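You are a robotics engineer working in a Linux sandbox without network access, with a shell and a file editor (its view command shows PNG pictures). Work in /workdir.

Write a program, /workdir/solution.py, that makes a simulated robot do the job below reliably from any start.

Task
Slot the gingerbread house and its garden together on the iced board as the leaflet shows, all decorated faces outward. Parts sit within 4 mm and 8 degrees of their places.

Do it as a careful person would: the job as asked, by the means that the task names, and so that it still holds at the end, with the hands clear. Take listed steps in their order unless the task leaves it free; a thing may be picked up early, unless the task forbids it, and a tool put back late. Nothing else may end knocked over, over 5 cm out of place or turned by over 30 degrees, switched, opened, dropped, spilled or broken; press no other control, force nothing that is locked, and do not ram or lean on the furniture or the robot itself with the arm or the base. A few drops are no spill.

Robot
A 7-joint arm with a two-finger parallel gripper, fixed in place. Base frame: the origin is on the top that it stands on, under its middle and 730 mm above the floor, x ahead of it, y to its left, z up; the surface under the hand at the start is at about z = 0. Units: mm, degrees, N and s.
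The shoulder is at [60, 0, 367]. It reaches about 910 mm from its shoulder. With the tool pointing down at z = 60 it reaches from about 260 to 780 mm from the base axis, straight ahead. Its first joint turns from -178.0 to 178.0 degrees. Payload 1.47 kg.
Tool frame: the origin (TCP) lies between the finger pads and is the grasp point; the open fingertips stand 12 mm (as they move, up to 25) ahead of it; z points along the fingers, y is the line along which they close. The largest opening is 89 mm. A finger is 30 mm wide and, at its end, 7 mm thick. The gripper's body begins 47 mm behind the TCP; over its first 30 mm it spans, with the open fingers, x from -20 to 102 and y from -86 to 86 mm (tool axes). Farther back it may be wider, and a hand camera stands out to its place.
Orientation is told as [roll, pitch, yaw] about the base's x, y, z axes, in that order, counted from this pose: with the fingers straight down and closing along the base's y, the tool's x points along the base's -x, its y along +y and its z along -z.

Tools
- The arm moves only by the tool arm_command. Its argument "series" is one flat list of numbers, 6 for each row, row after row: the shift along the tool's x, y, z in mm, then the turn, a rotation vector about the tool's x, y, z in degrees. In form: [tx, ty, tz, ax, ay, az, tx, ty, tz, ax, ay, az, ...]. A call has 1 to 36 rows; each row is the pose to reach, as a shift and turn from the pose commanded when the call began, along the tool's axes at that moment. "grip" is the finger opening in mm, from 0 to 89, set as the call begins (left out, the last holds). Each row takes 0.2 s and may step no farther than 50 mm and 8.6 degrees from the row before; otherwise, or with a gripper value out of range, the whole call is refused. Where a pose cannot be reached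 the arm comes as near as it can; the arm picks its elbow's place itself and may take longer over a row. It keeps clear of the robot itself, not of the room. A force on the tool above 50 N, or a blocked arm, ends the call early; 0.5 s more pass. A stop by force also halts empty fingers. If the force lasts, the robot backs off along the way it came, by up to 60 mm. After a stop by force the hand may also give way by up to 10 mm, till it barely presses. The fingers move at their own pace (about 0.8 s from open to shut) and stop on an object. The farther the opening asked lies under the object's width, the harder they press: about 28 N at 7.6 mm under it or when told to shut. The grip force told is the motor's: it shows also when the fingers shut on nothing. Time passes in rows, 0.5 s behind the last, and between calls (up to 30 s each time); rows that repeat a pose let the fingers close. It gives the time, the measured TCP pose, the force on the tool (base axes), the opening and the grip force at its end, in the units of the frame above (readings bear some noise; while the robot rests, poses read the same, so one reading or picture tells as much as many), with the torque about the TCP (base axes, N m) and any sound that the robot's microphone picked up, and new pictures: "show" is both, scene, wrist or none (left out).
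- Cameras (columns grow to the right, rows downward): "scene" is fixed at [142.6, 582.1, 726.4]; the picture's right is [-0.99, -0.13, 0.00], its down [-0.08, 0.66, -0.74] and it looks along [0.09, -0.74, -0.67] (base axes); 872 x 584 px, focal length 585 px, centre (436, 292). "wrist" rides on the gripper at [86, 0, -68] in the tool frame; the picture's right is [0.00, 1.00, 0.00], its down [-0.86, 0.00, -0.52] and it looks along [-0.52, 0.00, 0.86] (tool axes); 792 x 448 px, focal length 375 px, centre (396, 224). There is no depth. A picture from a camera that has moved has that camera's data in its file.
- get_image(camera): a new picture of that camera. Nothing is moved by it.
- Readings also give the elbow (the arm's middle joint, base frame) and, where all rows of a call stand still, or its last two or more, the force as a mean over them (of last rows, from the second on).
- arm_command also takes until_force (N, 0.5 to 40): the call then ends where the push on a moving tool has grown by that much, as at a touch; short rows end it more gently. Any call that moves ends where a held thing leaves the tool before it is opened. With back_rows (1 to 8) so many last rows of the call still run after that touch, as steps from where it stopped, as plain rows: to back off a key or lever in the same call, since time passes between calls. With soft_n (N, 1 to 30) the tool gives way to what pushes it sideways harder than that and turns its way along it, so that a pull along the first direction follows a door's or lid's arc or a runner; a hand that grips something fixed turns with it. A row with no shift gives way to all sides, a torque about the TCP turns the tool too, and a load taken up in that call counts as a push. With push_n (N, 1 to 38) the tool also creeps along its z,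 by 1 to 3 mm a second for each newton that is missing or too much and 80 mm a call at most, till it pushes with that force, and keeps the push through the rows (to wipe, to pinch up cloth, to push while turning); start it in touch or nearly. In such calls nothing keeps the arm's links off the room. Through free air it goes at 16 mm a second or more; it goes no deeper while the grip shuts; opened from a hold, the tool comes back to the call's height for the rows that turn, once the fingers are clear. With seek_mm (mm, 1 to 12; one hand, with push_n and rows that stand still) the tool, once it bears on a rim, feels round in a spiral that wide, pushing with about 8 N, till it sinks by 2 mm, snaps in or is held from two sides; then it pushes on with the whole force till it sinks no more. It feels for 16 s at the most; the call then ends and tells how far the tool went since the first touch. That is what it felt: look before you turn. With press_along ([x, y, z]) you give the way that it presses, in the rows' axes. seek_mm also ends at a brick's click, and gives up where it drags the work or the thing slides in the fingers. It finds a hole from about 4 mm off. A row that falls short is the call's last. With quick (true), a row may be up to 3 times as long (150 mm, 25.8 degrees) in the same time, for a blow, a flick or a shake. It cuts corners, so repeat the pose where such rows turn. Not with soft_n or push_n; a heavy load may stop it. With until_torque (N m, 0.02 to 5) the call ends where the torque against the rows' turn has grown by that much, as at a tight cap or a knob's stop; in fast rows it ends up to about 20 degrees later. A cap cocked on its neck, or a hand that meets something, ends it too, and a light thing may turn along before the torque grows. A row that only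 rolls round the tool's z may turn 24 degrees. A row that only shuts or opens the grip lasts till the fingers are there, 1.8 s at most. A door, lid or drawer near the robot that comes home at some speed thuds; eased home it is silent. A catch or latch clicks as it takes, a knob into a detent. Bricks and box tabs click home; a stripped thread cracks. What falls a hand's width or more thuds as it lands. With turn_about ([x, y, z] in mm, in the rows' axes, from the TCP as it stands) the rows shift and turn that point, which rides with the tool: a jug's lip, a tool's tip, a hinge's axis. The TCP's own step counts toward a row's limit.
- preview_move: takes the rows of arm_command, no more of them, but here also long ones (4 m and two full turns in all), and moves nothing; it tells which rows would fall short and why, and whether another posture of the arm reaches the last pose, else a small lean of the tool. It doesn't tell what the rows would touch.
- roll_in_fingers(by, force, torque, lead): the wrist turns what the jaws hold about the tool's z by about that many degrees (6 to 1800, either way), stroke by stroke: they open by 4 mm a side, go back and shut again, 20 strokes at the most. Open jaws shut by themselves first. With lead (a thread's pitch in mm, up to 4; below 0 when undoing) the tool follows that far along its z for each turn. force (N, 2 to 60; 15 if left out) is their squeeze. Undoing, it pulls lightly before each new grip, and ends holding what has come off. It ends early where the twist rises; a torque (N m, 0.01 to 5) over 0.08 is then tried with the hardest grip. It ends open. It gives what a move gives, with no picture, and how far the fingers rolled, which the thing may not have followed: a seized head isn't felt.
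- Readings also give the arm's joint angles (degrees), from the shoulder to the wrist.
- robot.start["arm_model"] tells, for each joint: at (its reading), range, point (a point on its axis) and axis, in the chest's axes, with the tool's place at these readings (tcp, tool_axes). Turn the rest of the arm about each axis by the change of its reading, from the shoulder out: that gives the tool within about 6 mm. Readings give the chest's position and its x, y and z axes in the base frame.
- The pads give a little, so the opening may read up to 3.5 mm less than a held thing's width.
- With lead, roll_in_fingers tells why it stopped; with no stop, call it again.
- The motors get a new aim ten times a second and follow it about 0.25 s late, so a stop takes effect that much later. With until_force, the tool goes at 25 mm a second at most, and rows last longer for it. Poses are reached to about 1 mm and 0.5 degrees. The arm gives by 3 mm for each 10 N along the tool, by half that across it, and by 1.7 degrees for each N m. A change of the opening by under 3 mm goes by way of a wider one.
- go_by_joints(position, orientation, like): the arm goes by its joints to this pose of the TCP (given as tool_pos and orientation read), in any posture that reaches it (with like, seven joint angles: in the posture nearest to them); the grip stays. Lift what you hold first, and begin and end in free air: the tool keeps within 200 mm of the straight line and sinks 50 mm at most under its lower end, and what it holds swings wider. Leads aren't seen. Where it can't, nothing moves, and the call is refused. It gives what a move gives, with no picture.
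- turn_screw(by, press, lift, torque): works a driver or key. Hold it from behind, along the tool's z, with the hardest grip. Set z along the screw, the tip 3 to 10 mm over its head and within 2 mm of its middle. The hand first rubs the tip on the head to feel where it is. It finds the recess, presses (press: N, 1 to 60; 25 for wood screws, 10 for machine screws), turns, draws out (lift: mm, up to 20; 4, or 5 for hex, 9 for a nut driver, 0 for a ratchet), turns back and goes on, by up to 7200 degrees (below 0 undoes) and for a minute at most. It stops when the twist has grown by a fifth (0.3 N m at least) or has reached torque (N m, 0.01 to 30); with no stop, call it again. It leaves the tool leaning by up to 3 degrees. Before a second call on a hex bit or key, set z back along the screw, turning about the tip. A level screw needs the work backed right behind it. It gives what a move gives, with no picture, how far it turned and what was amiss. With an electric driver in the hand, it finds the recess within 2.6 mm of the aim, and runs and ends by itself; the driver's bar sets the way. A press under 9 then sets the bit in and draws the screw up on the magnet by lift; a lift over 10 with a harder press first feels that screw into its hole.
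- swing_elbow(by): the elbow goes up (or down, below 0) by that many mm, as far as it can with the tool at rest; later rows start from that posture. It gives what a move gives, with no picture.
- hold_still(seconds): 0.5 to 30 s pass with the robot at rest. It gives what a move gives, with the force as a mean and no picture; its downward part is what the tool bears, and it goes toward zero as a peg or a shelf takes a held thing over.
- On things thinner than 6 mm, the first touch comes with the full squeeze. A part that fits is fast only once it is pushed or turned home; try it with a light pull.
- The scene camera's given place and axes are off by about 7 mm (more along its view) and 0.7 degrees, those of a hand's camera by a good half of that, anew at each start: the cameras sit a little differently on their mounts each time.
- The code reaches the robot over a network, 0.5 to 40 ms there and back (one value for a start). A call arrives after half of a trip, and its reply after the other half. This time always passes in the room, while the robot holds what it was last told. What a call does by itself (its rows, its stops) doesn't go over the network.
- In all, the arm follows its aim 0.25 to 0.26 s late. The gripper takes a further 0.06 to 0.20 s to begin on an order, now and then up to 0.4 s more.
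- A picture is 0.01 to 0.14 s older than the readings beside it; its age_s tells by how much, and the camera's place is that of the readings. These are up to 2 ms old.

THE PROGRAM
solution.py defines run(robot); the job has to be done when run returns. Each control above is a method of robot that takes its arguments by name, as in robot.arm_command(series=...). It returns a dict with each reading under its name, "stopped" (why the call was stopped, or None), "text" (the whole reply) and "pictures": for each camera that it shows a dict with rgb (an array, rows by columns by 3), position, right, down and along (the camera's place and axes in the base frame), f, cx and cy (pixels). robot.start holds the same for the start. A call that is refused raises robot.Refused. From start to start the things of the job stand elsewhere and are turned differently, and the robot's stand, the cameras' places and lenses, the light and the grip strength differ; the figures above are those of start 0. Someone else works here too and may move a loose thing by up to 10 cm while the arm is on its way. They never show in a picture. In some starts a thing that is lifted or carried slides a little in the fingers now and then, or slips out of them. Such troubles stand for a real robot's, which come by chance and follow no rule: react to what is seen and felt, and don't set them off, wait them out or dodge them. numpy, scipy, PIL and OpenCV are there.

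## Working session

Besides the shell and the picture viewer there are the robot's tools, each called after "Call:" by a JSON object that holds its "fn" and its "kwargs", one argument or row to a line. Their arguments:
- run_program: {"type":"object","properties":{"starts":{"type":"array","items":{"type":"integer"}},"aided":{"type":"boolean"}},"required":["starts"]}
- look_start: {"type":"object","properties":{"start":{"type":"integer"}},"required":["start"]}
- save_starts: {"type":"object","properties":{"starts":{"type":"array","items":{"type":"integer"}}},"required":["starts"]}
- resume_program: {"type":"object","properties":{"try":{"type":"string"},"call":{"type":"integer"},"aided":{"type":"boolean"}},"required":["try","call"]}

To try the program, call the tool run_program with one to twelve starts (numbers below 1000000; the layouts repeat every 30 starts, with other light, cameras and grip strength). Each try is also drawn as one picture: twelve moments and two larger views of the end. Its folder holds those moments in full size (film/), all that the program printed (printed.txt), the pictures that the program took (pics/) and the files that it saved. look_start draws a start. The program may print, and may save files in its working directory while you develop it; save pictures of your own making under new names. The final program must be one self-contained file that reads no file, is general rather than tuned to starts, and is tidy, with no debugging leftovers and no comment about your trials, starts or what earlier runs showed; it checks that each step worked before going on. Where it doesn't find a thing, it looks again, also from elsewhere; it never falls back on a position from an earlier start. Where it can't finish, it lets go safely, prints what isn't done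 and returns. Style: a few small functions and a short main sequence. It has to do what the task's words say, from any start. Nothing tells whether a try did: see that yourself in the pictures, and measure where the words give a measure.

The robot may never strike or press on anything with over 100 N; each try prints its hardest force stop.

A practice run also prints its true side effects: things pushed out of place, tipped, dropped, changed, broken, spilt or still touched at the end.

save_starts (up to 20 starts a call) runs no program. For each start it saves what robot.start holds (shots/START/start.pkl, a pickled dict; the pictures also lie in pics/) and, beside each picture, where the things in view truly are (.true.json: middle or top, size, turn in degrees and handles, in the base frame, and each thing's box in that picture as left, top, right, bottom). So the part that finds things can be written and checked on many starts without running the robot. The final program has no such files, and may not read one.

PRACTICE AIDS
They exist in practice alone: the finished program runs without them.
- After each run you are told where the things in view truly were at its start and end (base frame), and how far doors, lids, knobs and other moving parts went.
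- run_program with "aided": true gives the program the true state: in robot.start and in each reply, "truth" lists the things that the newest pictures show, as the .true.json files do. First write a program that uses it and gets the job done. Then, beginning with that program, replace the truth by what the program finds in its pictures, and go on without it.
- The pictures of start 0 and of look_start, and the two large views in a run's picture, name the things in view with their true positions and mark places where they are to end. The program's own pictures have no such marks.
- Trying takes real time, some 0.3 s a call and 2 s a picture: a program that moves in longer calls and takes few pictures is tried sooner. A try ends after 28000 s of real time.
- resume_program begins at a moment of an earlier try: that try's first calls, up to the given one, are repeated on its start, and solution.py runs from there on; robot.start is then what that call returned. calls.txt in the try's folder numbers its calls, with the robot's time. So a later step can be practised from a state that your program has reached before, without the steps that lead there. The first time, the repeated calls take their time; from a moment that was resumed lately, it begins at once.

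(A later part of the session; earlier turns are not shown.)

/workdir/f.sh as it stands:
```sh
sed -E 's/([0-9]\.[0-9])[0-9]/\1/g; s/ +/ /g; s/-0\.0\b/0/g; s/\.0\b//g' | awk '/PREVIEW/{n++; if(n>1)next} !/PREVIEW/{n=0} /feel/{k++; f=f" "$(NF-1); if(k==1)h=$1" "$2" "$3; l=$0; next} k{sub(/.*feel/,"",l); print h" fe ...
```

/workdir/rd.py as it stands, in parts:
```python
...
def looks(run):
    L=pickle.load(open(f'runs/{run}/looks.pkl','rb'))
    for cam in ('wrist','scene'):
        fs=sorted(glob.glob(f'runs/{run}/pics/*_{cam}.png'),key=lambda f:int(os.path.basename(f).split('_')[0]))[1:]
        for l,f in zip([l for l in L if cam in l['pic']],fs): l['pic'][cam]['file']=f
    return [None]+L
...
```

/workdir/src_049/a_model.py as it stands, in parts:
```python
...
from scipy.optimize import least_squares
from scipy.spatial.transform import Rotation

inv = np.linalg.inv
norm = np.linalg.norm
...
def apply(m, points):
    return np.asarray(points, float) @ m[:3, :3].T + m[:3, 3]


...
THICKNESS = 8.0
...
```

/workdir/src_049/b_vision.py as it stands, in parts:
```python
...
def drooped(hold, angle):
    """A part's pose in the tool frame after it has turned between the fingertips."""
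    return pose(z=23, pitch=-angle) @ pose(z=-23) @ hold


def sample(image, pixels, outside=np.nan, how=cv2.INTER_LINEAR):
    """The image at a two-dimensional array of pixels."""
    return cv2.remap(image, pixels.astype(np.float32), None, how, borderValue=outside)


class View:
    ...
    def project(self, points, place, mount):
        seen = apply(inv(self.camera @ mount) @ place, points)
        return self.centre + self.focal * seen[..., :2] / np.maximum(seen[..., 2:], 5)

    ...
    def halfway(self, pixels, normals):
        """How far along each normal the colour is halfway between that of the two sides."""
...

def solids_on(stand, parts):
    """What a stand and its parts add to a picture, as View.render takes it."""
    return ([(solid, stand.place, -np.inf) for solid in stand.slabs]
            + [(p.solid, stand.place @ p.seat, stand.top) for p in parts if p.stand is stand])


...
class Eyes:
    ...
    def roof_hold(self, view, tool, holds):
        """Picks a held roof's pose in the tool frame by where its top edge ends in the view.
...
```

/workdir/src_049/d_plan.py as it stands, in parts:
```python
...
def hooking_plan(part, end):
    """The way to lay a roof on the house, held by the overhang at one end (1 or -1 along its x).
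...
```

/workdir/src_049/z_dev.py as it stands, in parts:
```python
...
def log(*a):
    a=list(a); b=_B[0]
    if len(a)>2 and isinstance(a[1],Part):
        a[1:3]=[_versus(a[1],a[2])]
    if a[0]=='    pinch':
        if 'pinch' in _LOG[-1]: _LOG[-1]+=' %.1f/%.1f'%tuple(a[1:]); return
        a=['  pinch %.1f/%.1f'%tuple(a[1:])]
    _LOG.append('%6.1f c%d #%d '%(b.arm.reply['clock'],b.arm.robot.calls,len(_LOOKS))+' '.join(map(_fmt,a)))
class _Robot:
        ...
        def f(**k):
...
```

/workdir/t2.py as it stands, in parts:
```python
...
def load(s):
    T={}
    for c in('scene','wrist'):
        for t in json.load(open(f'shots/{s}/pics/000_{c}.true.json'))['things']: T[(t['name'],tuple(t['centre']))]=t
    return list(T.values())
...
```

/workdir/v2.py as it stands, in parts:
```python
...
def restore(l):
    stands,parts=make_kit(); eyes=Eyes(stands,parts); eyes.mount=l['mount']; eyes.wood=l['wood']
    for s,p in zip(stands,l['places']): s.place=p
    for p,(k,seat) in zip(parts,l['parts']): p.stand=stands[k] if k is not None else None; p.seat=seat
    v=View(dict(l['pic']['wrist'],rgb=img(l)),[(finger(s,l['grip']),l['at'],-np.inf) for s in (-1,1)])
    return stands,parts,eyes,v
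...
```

View /workdir/v/a.png

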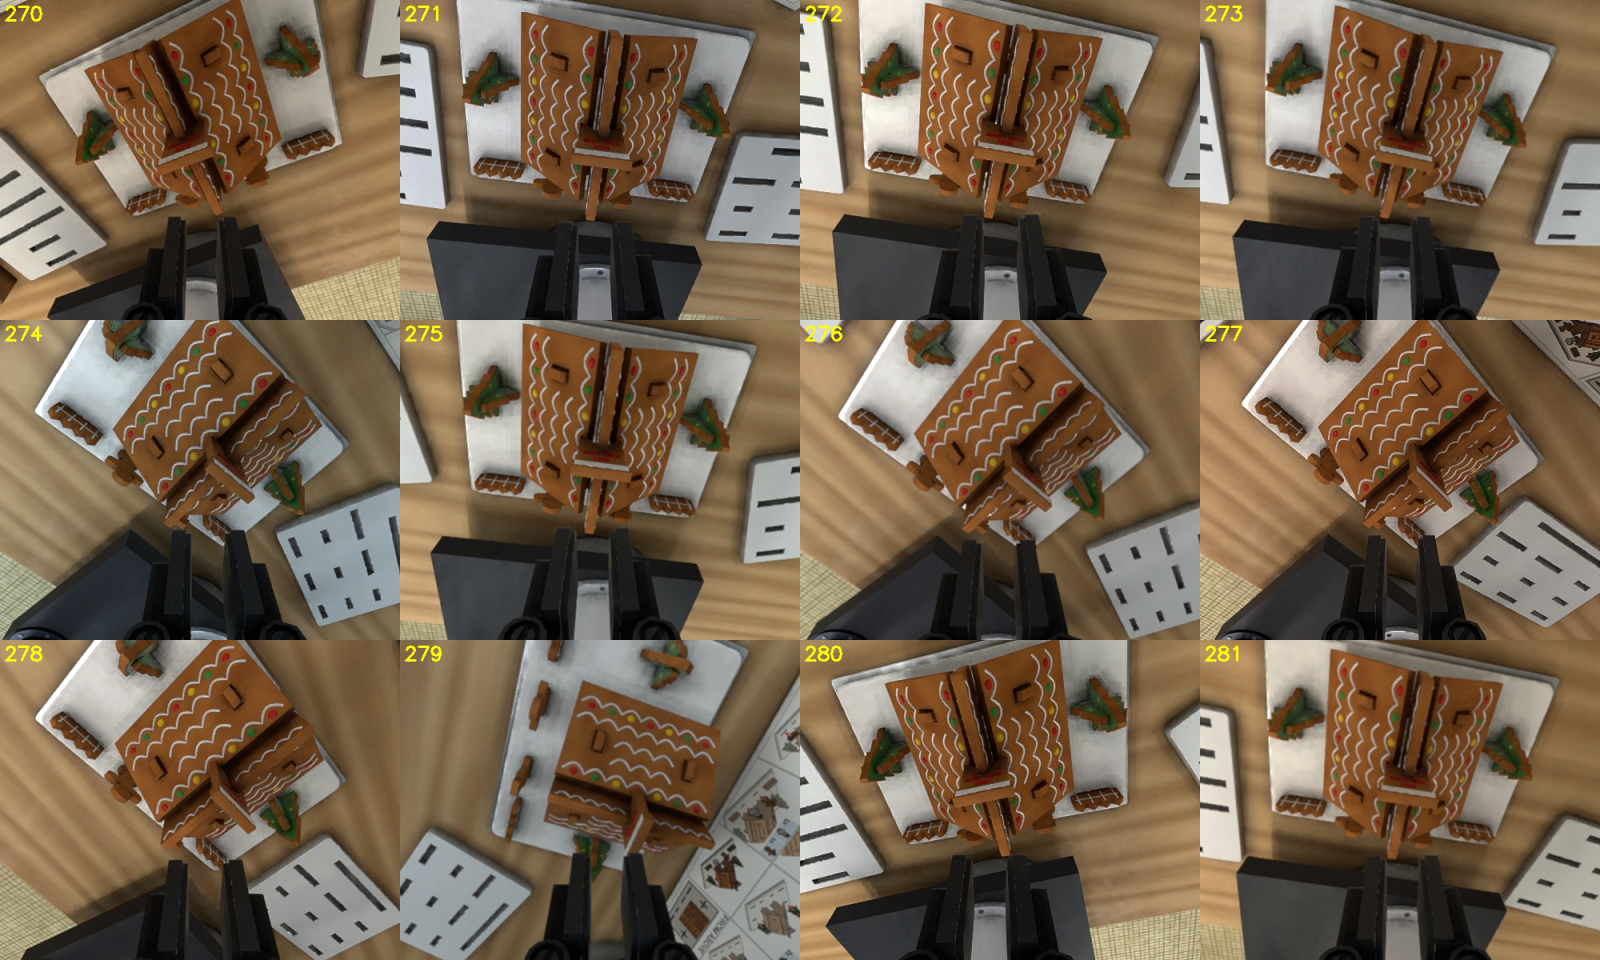

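```bash
cd /workdir && grep -B1 'find again' runs/04[0-9]_*/log.txt | grep -v '^--' | awk '/find again/{ if (prev !~ /pushed|placed|feel/) print prev "\n" $0 } {prev=$0}' | cut -c1-150 | head -30; grep -B3 -A6 'held thing left' runs/045_start235/log.txt | cut -c1-250; cat t65.py; cat src/x_fault.py
```

```text
runs/045_start235/log.txt- 744.4 c551 #69   STOP stopped in row 5: the held thing left the tool; the commanded pose is now the me [0.00 0.10 0.30]
runs/045_start235/log.txt: 752.6 c557 #70   find again board 0.79 [-4.57 5.07 1.95]
runs/046_start6/log.txt-  88.0 c69 #12   high large rack True 0.20
runs/046_start6/log.txt:  90.7 c71 #13   find again large rack 0.42 [-8.53 38.97 -15.13]
runs/046_start6/log.txt:  90.7 c71 #13   find again large rack 0.42 [-8.53 38.97 -15.13]
runs/046_start6/log.txt:  98.0 c75 #14   find again large rack 0.42 [-8.60 38.94 -15.09]
runs/046_start6/log.txt:  98.0 c75 #14   find again large rack 0.42 [-8.60 38.94 -15.09]
runs/046_start6/log.txt: 108.1 c80 #15   find again large rack 0.40 [-8.60 39.03 -15.12]
 730.8 c547 #69   sight board 0.90 [3.01 -1.29 -0.36]
 739.3 c549 #69   feel [-0.21 0.10] 18 20
 744.4 c550 #69   pushed 41.07 [-10.10 0.20 5.60] 51.60 5.00
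 744.4 c551 #69   STOP stopped in row 5: the held thing left the tool; the commanded pose is now the me [0.00 0.10 0.30]
 752.6 c557 #70   find again board 0.79 [-4.57 5.07 1.95]
 752.6 c557 #70 room 7.96 115.00
 754.2 c560 #70 board plan 0 lean [25.00 10.00]
 760.8 c565 #71   high board True 0.94
 762.9 c567 #72   sight board 0.83 [1.00 -0.75 -0.23]
 771.8 c569 #72   feel [-0.71 0.26] 19 20
import sys
exec(open('v2.py').read().split("if __name__")[0])
from scipy.stats import siegelslopes, theilslopes
def widths(eyes,view,tool):
    # points of the roof's edge in the tool frame, from its apparent thickness
    camera=inv(tool)@view.camera@eyes.mount
    middle=view.project(np.linspace([16,0,-15],[84,0,15],120),tool,eyes.mount)
    steps=np.arange(6,32,0.5); ends=[]
    inner=np.log(sample(view.rgb,middle[:,None]+np.outer(np.arange(-4,5),[1,0]),[np.nan]*3)+20).mean(axis=1)
    for side in (-1,1):
        out=np.array([side,0.])
        colours=np.log(sample(view.rgb,middle[:,None]+np.outer(steps,out),[np.nan]*3)+20)
        first=(norm(colours-inner[:,None],axis=2)>0.3).argmax(axis=1)
        px=middle+np.outer(steps[first],out)
        for _ in range(2): px=px+np.outer(np.nan_to_num(view.halfway(px,np.tile(out,(len(px),1)))),out)
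        ends.append(np.where(first>0,px[:,0],np.nan))
    return middle[:,1],ends[1]-ends[0],camera
def edge(eyes,view,tool):
    rows,w,camera=widths(eyes,view,tool); ok=np.isfinite(w)
    s,i=siegelslopes(w[ok],rows[ok])
    r=least_squares(lambda x:x[0]*rows[ok]+x[1]-w[ok],[s,i],loss='cauchy',f_scale=.3); s,i=r.x
    rr=np.array([30,280.]); d=THICKNESS/(s*rr+i)
    return apply(camera,np.c_[0*d,(rr-view.centre[1])*d,view.focal*d]),(abs(r.fun)<.5).sum()
if __name__=='__main__':
  C=[c for c in pickle.load(open('cases.pkl','rb')) if c[3] in (5,6) and abs(inv(c[4]['load'])[0,3])>50]
  last=None
  for run,i,tag,k,l in C:
    if not any(a in run for a in sys.argv[1:]): continue
    stands,parts,eyes,v=restore(l)
    h=l['load'] if tag=='shift' else eyes.roof_hold(v,l['at'],[drooped(l['load'],a) for a in np.arange(25,-25,-0.1)])
    P,n=edge(eyes,v,l['at']); Q=apply(inv(h),P); e=np.sign(inv(h)[0,3]); Q[:,0]*=e
    sl=(Q[1,2]-Q[0,2])/(Q[1,0]-Q[0,0]); z=Q[1,2]+sl*(60-Q[1,0])-100
    if tag=='shift': print('\n'+run[:3],run[9:],end=' '); cnt=0
    cnt+=1
    if tag!='leg' and cnt<11 or cnt in(2,4): print('%s %.1f/%.1f'%(tag[0],np.degrees(np.arctan(sl)),z)+('!%d'%n if n<60 else ''),end='  ')
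LAY={0: [(292.0, -118.0, -94.0), (268.7, 207.2, -86.0), (289.3, -458.4, -110.0)], 1: [(278.0, 28.0, -88.0), (232.5, 314.0, -92.0), (204.1, -289.8, -87.0)], 2: [(282.0, 51.0, -87.0), (236.6, 330.9, -87.0), (346.3, -316.7, -79.0)], 3: [(279.0, 40.0, -98.0), (227.5, 349.3, -89.0), (226.7, -331.0, -82.0)], 4: [(248.0, 240.0, -88.0), (269.5, 560.0, -90.0), (316.1, -99.6, -104.0)], 5: [(264.0, 34.0, -99.0), (281.3, 350.4, -79.0), (226.1, -325.1, -73.0)], 6: [(251.0, 251.0, -88.0), (304.6, 536.1, -93.0), (322.3, -115.3, -101.0)], 7: [(262.0, 235.0, -98.0), (225.0, 546.9, -103.0), (257.7, -110.1, -67.0)], 8: [(252.0, 331.0, -83.0), (246.6, 665.1, -93.0), (303.1, -13.4, -76.0)], 9: [(445.0, -168.0, 137.0), (698.9, -338.3, 127.0), (308.7, 173.6, 116.0)], 10: [(260.0, -67.0, -87.0), (254.5, 244.3, -89.0), (225.8, -422.7, -63.0)], 11: [(271.0, 43.0, -83.0), (190.5, 337.0, -90.0), (139.7, -315.0, -98.0)], 12: [(267.0, 221.0, -89.0), (176.6, 544.6, -88.0), (274.3, -113.4, -110.0)], 13: [(500.0, 93.0, -135.0), (664.4, 357.7, -116.0), (245.3, -135.4, -110.0)], 14: [(241.0, 220.0, -91.0), (328.4, 533.6, -98.0), (323.0, -92.0, -90.0)], 15: [(297.0, 142.0, -86.0), (224.7, 434.2, -86.0), (207.6, -214.0, -102.0)], 16: [(292.0, 47.0, -88.0), (190.9, 330.5, -95.0), (160.1, -304.6, -104.0)], 17: [(405.0, 73.0, -139.0), (648.1, 271.9, -135.0), (224.0, -256.1, -119.0)], 18: [(260.0, -50.0, -94.0), (317.9, 241.5, -85.0), (287.8, -412.8, -69.0)], 19: [(312.0, 243.0, -87.0), (230.5, 549.0, -90.0), (270.2, -88.0, -94.0)], 20: [(253.0, 230.0, -84.0), (203.5, 520.0, -90.0), (296.6, -134.0, -120.0)], 21: [(263.0, -123.0, -86.0), (339.7, 161.8, -94.0), (308.0, -478.5, -92.0)], 22: [(268.0, 123.0, -88.0), (252.8, 433.2, -105.0), (214.8, -224.8, -74.0)], 23: [(270.0, -68.0, -96.0), (342.7, 234.2, -86.0), (234.7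, -397.0, -98.0)], 24: [(266.0, 342.0, -86.0), (212.2, 631.1, -83.0), (332.2, -12.0, -86.0)], 25: [(261.0, -4.0, -85.0), (259.6, 302.6, -88.0), (142.3, -338.7, -79.0)], 26: [(291.0, -261.0, -86.0), (327.7, 60.2, -86.0), (215.8, -614.8, -74.0)], 27: [(280.0, -9.0, -94.0), (244.9, 305.5, -95.0), (227.8, -372.2, -77.0)], 28: [(309.0, -15.0, -89.0), (188.4, 292.6, -98.0), (310.3, -373.1, -59.0)], 29: [(311.0, 239.0, -87.0), (204.4, 535.4, -82.0), (282.7, -138.4, -65.0)]}
FAULTS={1:{'left wall':'rack','window gable':'board','right roof':'board','left fence':'board'},
 5:{'right wall':'back','door gable':'back','right roof':'back','chimney':'back'},
 10:{'left wall':'down','window gable':'turn','ridge':'turn','right roof':'down','left forked tree':'turn','left pointed tree':'down'},
 18:{'right wall':'turn','door gable':'down','left roof':'turn','chimney':'turn','gingerbread man':'turn','right fence':'down'},
 4:{'ridge':'rack','left roof':'rack','chimney':'board','right pointed tree':'back','left fence':'back'},
 8:{'right roof':'back','left roof':'board','left pointed tree':'turn','snowman':'down'}}
_F={}; _run0=_run; _hover=Builder.hover; _insert=Builder.insert; _pick=Builder.pick
def _run(robot):
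    t=[t for t in robot.start['truth'] if t['name']=='iced board'][0]
    _F.update(FAULTS.get(min(LAY,key=lambda s:norm(np.array(LAY[s][0][:2])-t['centre'][:2])),{}))
    _run0(robot)
_rng=np.random.default_rng(3)
def _move(st):
    a=_rng.uniform(0,6.28); st.place=st.place@pose(85*np.cos(a),85*np.sin(a),yaw=_rng.uniform(-15,15)); log('FAULT moved',st.name)
def _p(b,part,plan):
    if _F.get(part.name)=='rack': del _F[part.name]; _move(part.stand)
    _pick(b,part,plan)
def _ins(b,stand,plan):
    f=_F.pop(b.held.name,None) if stand is b.board else None
    if f=='board': _move(stand)
    if f=='back':
        b.hover(stand,plan.seat@plan.way_in[0]@inv(b.hold),plan.height,plan.step); log('FAULT back'); raise Trouble('test')
    if f=='down': b.hold=inv(b.arm.at)@shifted(b.arm.at@b.hold,[0,0,5]); log('FAULT down')
    if f=='turn': b.hold=drooped(b.hold,6); log('FAULT turn')
    _insert(b,stand,plan)
Builder.pick=_p; Builder.insert=_ins
```

```bash
cd /workdir && sed -n '/left roof plan/,$p' runs/048_start1/log.txt | sh f.sh 200 | head -70; cat t63.py t64.py
```

```text
 659.1 c538 #45 left roof plan 0 lean [33 0]
 659.1 c540 #45 left roof plan 0 lean [0 0]
 662.5 c543 #46 high large rack True 0.9
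 664.3 c545 #47 sight large rack 0.8 [-0.8 0.1 0]
 664.3 c545 #47 there -
 670 c548 #47 pinch 8.1/0 8.1/2.4 8.1/0.4 8.3/2.4 8.1/0.5 8.2/0.1 8/3.3
 681.4 c561 #47 grasp [0.4 0.8 -0.6 0.2 0.2 0.1] 3.3
 691.3 c567 #48 high large rack True 1
 693.4 c569 #49 sight large rack 1 [-0.3 -0.5 0]
 693.4 c569 #49 held - 3.2
701.6 c572 #49 feel x1: 21 last [0.4 0.4] 21 24
 705.8 c576 #50 placed - True
 716 c582 #51 high large rack True 1
 718 c584 #52 sight large rack 0.9 [0.8 0.4 0]
 718 c584 #52 there -
 723 c587 #52 pinch 8.1/0.2 7.9/2.9 7.8/0 8/0.1 8/2 7.9/0.6 7.9/0.2 8.3/0 8.1/2.8 8.1/0.4 8/2.4 7.9/0.2 7.7/1.6 7.8/0.6 7.9/0.7 7.9/0 8.1/0.7 8.1/0 8/0.1 7.9/1.9 8/1.3 7.9/0.2 8.1/3.8 8.1/2.3 8.1/2.5 
 821.5 c688 #52 grasp [0 0.7 0.3 0 0 0] 4.6
 822.9 c689 #53 shift -
 839.9 c694 #54 leg [55 330 671 -29 0 213] -16.3 5.2
 842.7 c696 #55 leg [40 330 671 -29 0 166] -16.6 5.3
 845.2 c698 #56 leg [25 330 671 -29 0 118] -16.7 4.9
 847.3 c700 #57 leg [10 330 671 -29 0 71] -17.3 4.9
 849.5 c702 #58 leg [-6 330 671 -29 0 30] -16.8 5
 851.8 c704 #59 leg [-6 474 569 -29 60 23] -17.1 5
 857.3 c706 #60 high board True 0.9
 862.7 c708 #61 sight board 0.9 [1.6 -0.1 0.1]
 862.7 c708 #61 held - 6
 862.7 c709 #61 droop - -17
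 871.1 c715 #61 hook False 9.3 11.3
 878.9 c718 #62 sight board 0.8 [0 -0.4 0]
 878.9 c718 #62 held - 4.7
 878.9 c719 #62 droop - -17.5
 887.3 c725 #62 hook False 8.4 10.8
 895.1 c728 #63 sight board 0.8 [0 0 0]
 895.1 c728 #63 held - 5.6
 895.1 c729 #63 droop - -17.4
 903.3 c735 #63 hook False 9.3 10.6
 911 c738 #64 sight board 0.8 [0 0.2 0]
 911 c738 #64 held - 5.6
 911 c739 #64 droop - -16.9
 919.2 c745 #64 hook False 5.5 6.5
 927 c748 #65 sight board 0.7 [0 -0.2 0]
 927 c748 #65 held - 5.1
 927 c749 #65 droop - -16.9
 935.2 c755 #65 hook False 4.9 6.8
 943 c758 #66 sight board 0.8 [0.2 0.1 0]
 943 c758 #66 held - 5.3
 943 c759 #66 droop - -16.7
 951.2 c765 #66 hook False 5.1 7
 965.4 c770 #67 leg [2 535 548 -12 60 17] -0.9 5.6
 967.9 c772 #68 leg [2 330 696 -12 0 30] -0.9 4.9
 970.8 c774 #69 leg [24 330 696 -12 0 119] 1.2 4.6
 974.5 c776 #70 leg [47 330 696 -12 0 221] -2.9 5.2
 977 c778 #71 high large rack False 0
 980.8 c780 #72 held - 5.2
989.4 c783 #72 feel x25: 6 7 7 6 6 8 6 6 7 6 8 7 6 8 7 8 7 8 7 7 7 7 7 7 6 last [2.5 -0.2] 6 201
1081.7 c860 #73 held - 5.1
1090.5 c863 #73 feel x25: 7 7 6 6 7 7 6 7 7 9 7 7 5 9 7 8 7 8 7 7 9 7 7 9 8 last [3.4 -0.3] 8 201
1184.4 c940 #74 held - 4.8
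1192.8 c943 #74 feel x25: 6 8 7 8 8 6 8 6 7 7 6 6 7 6 6 6 7 6 6 6 6 7 7 7 7 last [1.4 0.7] 7 201
1286.6 c1020 #75 held - 4.8
1293.7 c1023 #75 feel x56: 0 0 0 4 1 4 7 11 11 10 12 14 16 15 14 18 19 19 19 22 22 26 22 25 24 23 26 23 26 24 27 28 25 25 27 26 30 25 25 30 28 24 29 28 30 27 30 28 31 28 29 31 31 26 30 28 last [-1.6 -
1500.4 c1193 #76 held - 5.4
1512.3 c1196 #76 feel x41: 23 25 23 23 27 25 24 27 26 28 24 27 28 25 28 27 29 27 31 27 30 30 29 29 29 31 29 29 31 30 29 30 30 29 31 31 30 27 31 28 29
import sys
exec(open('v2.py').read().split("if __name__")[0])
# strips of the held roof, enlarged, with the modelled top edge
def strip(l):
    stands,parts,eyes,v=restore(l); im=bright(img(l),1.5); k=2
    im=cv2.resize(im,None,fx=k,fy=k,interpolation=cv2.INTER_CUBIC)
    if l['load'] is not None:
        h=eyes.roof_hold(v,l['at'],[drooped(l['load'],a) for a in np.arange(25,-25,-0.1)])
        for x in np.arange(-75,76,5.):
            for y in (-4,4):
                q=v.project(np.array([x,y,100.]),l['at']@h,eyes.mount); cv2.circle(im,tuple(np.int32((q+.5)*k)),1,(0,255,255),-1)
        for x in (-60,-36,-12,12,36,60):
            q=v.project(np.array([x,-8,90.]),l['at']@h,eyes.mount); cv2.circle(im,tuple(np.int32((q+.5)*k)),3,(255,0,255),-1)
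    return im[:,345*k:447*k]
if __name__=='__main__':
    ims=[]
    for a in sys.argv[1:]:
        r,idx=a.split(':'); L=looks(r); ims+=[strip(L[int(i)]) for i in idx.split(',')]
    cv2.imwrite('v/a.png',np.hstack(ims)[...,::-1])
import sys,re,glob
exec(open('v2.py').read().split("if __name__")[0])
from multiprocessing import Pool
def cases(run):
    L=looks(run); out=[]; part=None
    names=[p.name for p in make_kit()[1]]
    for l in open(f'runs/{run}/log.txt'):
        w=l.split()
        if len(w)<4: continue
        if w[3] in('held','leg','shift'):
            i=int(w[2][1:]); lk=L[i]
            k=[j for j,(s,_) in enumerate(lk['parts']) if s is None]
            if k and lk['load'] is not None: out.append((run,i,w[3],k[0],lk))
    return out
if __name__=='__main__':
    C=[c for r in sorted(glob.glob('runs/04[058]_*')) for c in cases(r[5:])]
    pickle.dump(C,open('cases.pkl','wb')); print(len(C))
    seen={}
    for c in C[::7]:
        if c[2]=='held': seen.setdefault(c[3],c)
    ims=[]
    for k in (0,2,4,7,8,10,12,14,15):
        c=seen.get(k) or [c for c in C if c[3]==k][0]; l=c[4]
        stands,parts,eyes,v=restore(l); im=cv2.resize(bright(img(l),1.4),None,fx=2,fy=2,interpolation=cv2.INTER_CUBIC)
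        for q in v.project(parts[k].solid.points,l['at']@l['load'],eyes.mount):
            if abs(q).max()<3000: cv2.circle(im,tuple(np.int32((q+.5)*2)),0,(0,255,255),-1)
        ims.append(im[:,700:884])
    cv2.imwrite('v/a.png',np.hstack(ims)[...,::-1])
```

```bash
cd /workdir && sed -i "s/runs\/04\[058\]_\*/runs\/04[0589]_*/" t64.py && python3 t64.py && cat >> src/b_vision.py <<'E'

    def side_of(self, view, pixels, side):
        """The columns at which the colour at these pixels ends, to their left (-1) or right (1)."""
        def colours(steps):
            return np.log(sample(view.rgb, pixels[:, None] + np.outer(steps, [side, 0]), [np.nan] * 3) + 20)

        steps, normals = np.arange(6, 32, 0.5), np.tile([side, 0.0], (len(pixels), 1))
        inner = colours(np.arange(-4, 5)).mean(axis=1, keepdims=True)
        first = (norm(colours(steps) - inner, axis=2) > 0.3).argmax(axis=1)
        ends = pixels + normals * steps[first, None]
        for _ in range(2):
            ends += normals * np.nan_to_num(view.halfway(ends, normals))[:, None]
        return np.where(first > 0, ends[:, 0], np.nan)

    def roof_slip(self, view, tool, hold):
        """How far a held roof has turned and slid from that hold, roughly, by how thick its top edge looks."""
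        pixels = view.project(np.linspace([16, 0, -15], [84, 0, 15], 120), tool, self.mount)
        widths = self.side_of(view, pixels, 1) - self.side_of(view, pixels, -1)
        rows, widths = pixels[np.isfinite(widths), 1] - view.centre[1], widths[np.isfinite(widths)]
        if len(rows) < 30:
            return 0.0, 0.0
        fit = least_squares(lambda x: np.polyval(x, rows) - widths, siegelslopes(widths, rows), loss="cauchy", f_scale=0.3)
        ends = [np.array([0, row, view.focal]) * THICKNESS / np.polyval(fit.x, row) for row in (-190, 50)]
        far, near = apply(inv(tool @ hold) @ view.camera @ self.mount, ends)[:, ::2]
        pinch = apply(inv(hold), [0, 0, 23])[::2]
        along = (near - far) / norm(near - far)
        normal = np.array([-along[1], along[0]]) * np.sign(pinch[0])
        self.inliers=(abs(fit.fun)<.5).sum()
        return np.degrees(np.arcsin(along[1])), (near - pinch) @ normal - (100 - pinch[1])
E
cat > t74.py <<'E'
import sys
exec(open('v2.py').read().split("if __name__")[0])
C=[c for c in pickle.load(open('cases.pkl','rb')) if c[3] in (5,6) and abs(inv(c[4]['load'])[0,3])>50]
R={}
for run,i,tag,k,l in C:
    if tag=='shift': cnt=0
    cnt+=1
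    if tag=='leg' and cnt!=2: continue
    stands,parts,eyes,v=restore(l); eyes.inliers=0
    h=l['load'] if tag!='held' else eyes.roof_hold(v,l['at'],[drooped(l['load'],a) for a in np.arange(25,-25,-0.1)])
    a,z=eyes.roof_slip(v,l['at'],h)
    R.setdefault(tag,[]).append((a,z,eyes.inliers,run,i))
for tag,r in R.items():
    x=np.array([q[:3] for q in r]); print(tag,len(r)); print(np.percentile(x,[2,10,50,90,98],axis=0).T.round(1))
    print('  '.join('%s_%s#%d %.0f/%.0f(%d)'%(q[3][:3],q[3][9:],q[4],*q[:3]) for q in r if abs(q[0])>7 or abs(q[1]+1)>5 or q[2]<45))
E
python3 t74.py
```

```text
1302Traceback (most recent call last):
  File "/workdir/t74.py", line 11, in <module>
    a,z=eyes.roof_slip(v,l['at'],h)
        ~~~~~~~~~~~~~~^^^^^^^^^^^^^
  File "<string>", line 266, in roof_slip
NameError: name 'siegelslopes' is not defined
```

```bash
cd /workdir && sed -i 's/^from scipy.spatial.transform import Rotation/&\nfrom scipy.stats import siegelslopes/' src/a_model.py && sed -i 's/siegelslopes(widths, rows), loss/tuple(siegelslopes(widths, rows)), loss/' src/b_vision.py && python3 t74.py
```

```text
shift 88
[[ -3.4  -1.1   0.2   1.7   2.4]
 [ -4.2  -3.2  -1.9  -1.    0.4]
 [ 51.2  58.   74.   85.6 100.8]]
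049_274#53 -6/1(38)  049_275#37 -2/-6(67)
leg 88
[[-3.7 -0.7  1.5  5.9 10.5]
 [-3.6 -2.  -0.5  0.7  1.9]
 [29.7 36.1 51.  73.  83. ]]
040_211#38 -8/2(33)  040_214#38 6/2(43)  040_218#38 6/-3(40)  040_218#49 10/1(43)  040_222#38 0/-1(41)  040_222#54 1/-0(41)  040_230#54 3/3(42)  040_234#38 11/-2(48)  040_234#48 9/-1(32)  045_218#49 13/1(32)  045_220#38 -0/-0(41)  045_222#38 1/1(27)  045_227#38 2/1(42)  045_234#38 10/-1(50)  045_235#54 1/-0(43)  045_237#38 -0/-2(39)  045_237#54 1/-1(30)  045_238#43 0/0(39)  048_1#54 -19/-30(61)  048_218#38 6/-1(42)  048_234#38 1/-0(31)  048_234#53 5/-1(41)  048_240#38 4/0(32)  048_240#54 1/-2(39)  048_261#54 3/0(34)  049_271#39 1/-0(40)  049_271#55 3/2(29)  049_273#54 5/1(37)  049_275#38 1/-1(42)  049_281#54 0/-1(44)
held 104
[[-53.5 -11.7  -1.3   1.7   4.7]
 [-44.1 -31.5  -2.9  -0.5   1.1]
 [ 29.   36.   51.   72.1  82.8]]
040_211#44 -6/4(29)  040_214#44 2/-2(33)  040_215#43 0/-0(40)  040_218#44 -3/-2(40)  040_218#55 -6/-6(36)  040_222#44 3/-0(31)  040_222#61 -8/-9(49)  040_228#61 -13/-4(22)  040_230#44 4/-0(32)  040_230#61 -3/-5(42)  040_234#54 -3/-7(67)  045_218#44 0/-2(37)  045_218#55 4/-6(37)  045_218#56 -62/-42(38)  045_218#57 -54/-44(41)  045_218#58 -54/-45(39)  045_218#59 -51/-44(38)  045_218#60 -50/-44(34)  045_222#44 4/1(36)  045_222#61 -7/-10(34)  045_227#43 1/-0(43)  045_227#61 -2/-4(37)  045_229#61 -1/-10(53)  045_234#48 0/0(0)  048_1#61 -34/-31(64)  048_1#62 -24/-31(58)  048_1#63 -21/-30(61)  048_1#64 -21/-32(60)  048_1#65 -11/-32(63)  048_1#66 -10/-31(66)  048_1#72 -10/-33(42)  048_1#73 -12/-33(53)  048_1#74 -10/-32(47)  048_1#75 -8/-32(47)  048_1#76 14/-25(39)  048_14#61 -9/-11(29)  048_218#61 -6/-8(38)  048_234#43 2/-1(42)  048_234#61 -3/-7(53)  048_248#61 2/-1(43)  049_272#61 -7/-9(32)  049_272#62 -3/-6(40)  049_274#61 0/-9(55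)  049_276#43 6/-2(38)  049_276#61 -5/-8(42)  049_277#44 0/-1(44)  049_278#61 -7/-9(36)  049_280#44 -3/-3(40)  049_281#61 -0/-4(44)
```

```bash
cd /workdir && python3 - <<'E'
s=open('src/b_vision.py').read()
a=s.index('    def side_of(self')
s=s[:a]+'''    def roof_slip(self, view, tool, grasp):
        """Roughly how far a roof has turned and slid down in that grasp, by how thick its edge looks."""
        pixels = view.project(np.linspace([16, 0, -15], [84, 0, 15], 120), tool, self.mount)
        widths = view.border(pixels, 1) - view.border(pixels, -1)
        rows, widths = pixels[np.isfinite(widths), 1] - view.centre[1], widths[np.isfinite(widths)]
        if len(rows) < 30:
            return 0.0, 0.0
        taper = least_squares(lambda x: np.polyval(x, rows) - widths, tuple(siegelslopes(widths, rows)),
                              loss="cauchy", f_scale=0.3).x
        edge = [np.array([0, row, view.focal]) * THICKNESS / np.polyval(taper, row) for row in (-190, 50)]
        far, near = apply(grasp @ inv(tool) @ view.camera @ self.mount, edge)[:, ::2]
        pinch = apply(grasp, [0, 0, 23])[::2]
        run, rise = (near - far) / norm(near - far)
        turn = np.degrees(np.arcsin(rise))
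        slide = 100 - pinch[1] - abs((near - pinch) @ [rise, -run])
        return (turn, slide) if turn > -40 else (turn + 90, 0.0)    # so steep an edge is the roof's end, not its top
'''
s=s.replace('''

def solids_on(stand, parts):''','''
    def border(self, pixels, side):
        """The columns at which the colour of these pixels ends, to their left (-1) or right (1)."""
        def colours(steps):
            return np.log(sample(self.rgb, pixels[:, None] + np.outer(steps, [side, 0]), [np.nan] * 3) + 20)

        steps, normals = np.arange(6, 32, 0.5), np.tile([side, 0.0], (len(pixels), 1))
        inner = colours(np.arange(-4, 5)).mean(axis=1, keepdims=True)
        first = (norm(colours(steps) - inner, axis=2) > 0.3).argmax(axis=1)
        ends = pixels + normals * steps[first, None]
        for _ in range(2):
            ends += normals * np.nan_to_num(self.halfway(ends, normals))[:, None]
        return np.where(first > 0, ends[:, 0], np.nan)


def solids_on(stand, parts):''')
s=s.replace('run, rise = (near','level, rise = (near').replace('[rise, -run]','[rise, -level]')
open('src/b_vision.py','w').write(s)
E
cat > t74.py <<'E'
import sys
exec(open('v2.py').read().split("if __name__")[0]); exec(open('src/d_plan.py').read())
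C=[c for c in pickle.load(open('cases.pkl','rb')) if c[3] in (5,6) and abs(inv(c[4]['load'])[0,3])>50]
R={}
for run,i,tag,k,l in C:
    if tag=='shift': cnt=0
    cnt+=1
    if tag=='leg' and cnt!=2: continue
    stands,parts,eyes,v=restore(l)
    a,z=eyes.roof_slip(v,l['at'],hooking_plan(parts[k],np.sign(inv(l['load'])[0,3])).grasp)
    R.setdefault(tag,[]).append((a,z,run,i))
for tag,r in R.items():
    x=np.array([q[:2] for q in r]); print(tag,len(r)); print(np.percentile(x,[2,10,50,90,98],axis=0).T.round(1))
    print('  '.join('%s_%s#%d %.0f/%.0f'%(q[2][:3],q[2][9:],q[3],*q[:2]) for q in r if abs(q[0])>12 or abs(q[1])>8))
E
python3 t74.py; sed -n '/#49 /,/#57 /p' runs/045_start218/log.txt | sh f.sh 150
```

```text
shift 88
[[-3.2 -1.2  0.2  1.6  2.4]
 [-0.7  0.5  1.9  3.1  5.1]]

leg 88
[[-3.7 -0.7  1.5  5.9 10.4]
 [-2.5 -0.8  0.4  2.2  3.1]]
045_218#49 14/-1  048_1#54 -19/29
held 104
[[-30.3  -5.7   2.    8.4  15.2]
 [ -1.3   0.4   2.7  31.3  44.1]]
040_222#61 -6/10  040_234#43 15/2  045_218#44 14/1  045_218#55 20/6  045_218#56 -39/42  045_218#57 -31/44  045_218#58 -30/45  045_218#59 -28/44  045_218#60 -27/44  045_222#61 -6/9  045_229#61 6/10  048_1#61 -17/30  048_1#62 -7/31  048_1#63 -4/30  048_1#64 -4/32  048_1#65 6/31  048_1#66 7/31  048_1#72 8/33  048_1#73 7/32  048_1#74 9/31  048_1#75 10/32  048_1#76 25/24  048_14#61 -6/10  049_272#61 -6/9  049_274#61 2/9  049_278#61 -3/8
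 945.6 c769 #49 leg [75 330 671 -29 0 192] -13.3 3.2
 948.5 c771 #50 leg [79 330 671 -29 0 156] -13 2.9
 950.5 c773 #51 leg [83 330 671 -29 0 120] -14.7 3.2
 952.5 c775 #52 leg [87 330 671 -29 0 84] -15.2 3.4
 955.5 c777 #53 leg [87 224 569 -29 -60 84] -17.1 3.7
 961.1 c779 #54 high board True 0.9
 967.7 c781 #55 sight board 0.8 [1.1 -0.5 0]
 967.7 c781 #55 held - 3.7
 967.7 c782 #55 droop - -16.7
 976 c788 #55 hook True 12.1 12.4
980.3 c790 #55 feel x25: 5 5 4 3 3 4 3 4 4 1 1 2 2 2 2 2 2 1 2 3 2 1 1 3 2 last [-0.8 1.5] 2 32
1062.5 c867 #56 sight board 0.8 [0.7 0.2 -0.1]
1062.5 c867 #56 held - 12.2
1062.5 c868 #56 droop - -23.3
1071 c874 #56 hook True 12 13.1
1075.3 c876 #56 feel x25: 5 5 4 5 4 2 1 1 1 1 0 1 1 1 0 1 0 1 2 1 3 0 1 1 1 last [-2.9 0.6] 1 32
1151.4 c953 #57 sight board 0.8 [0.3 -0.2 0.4]
```

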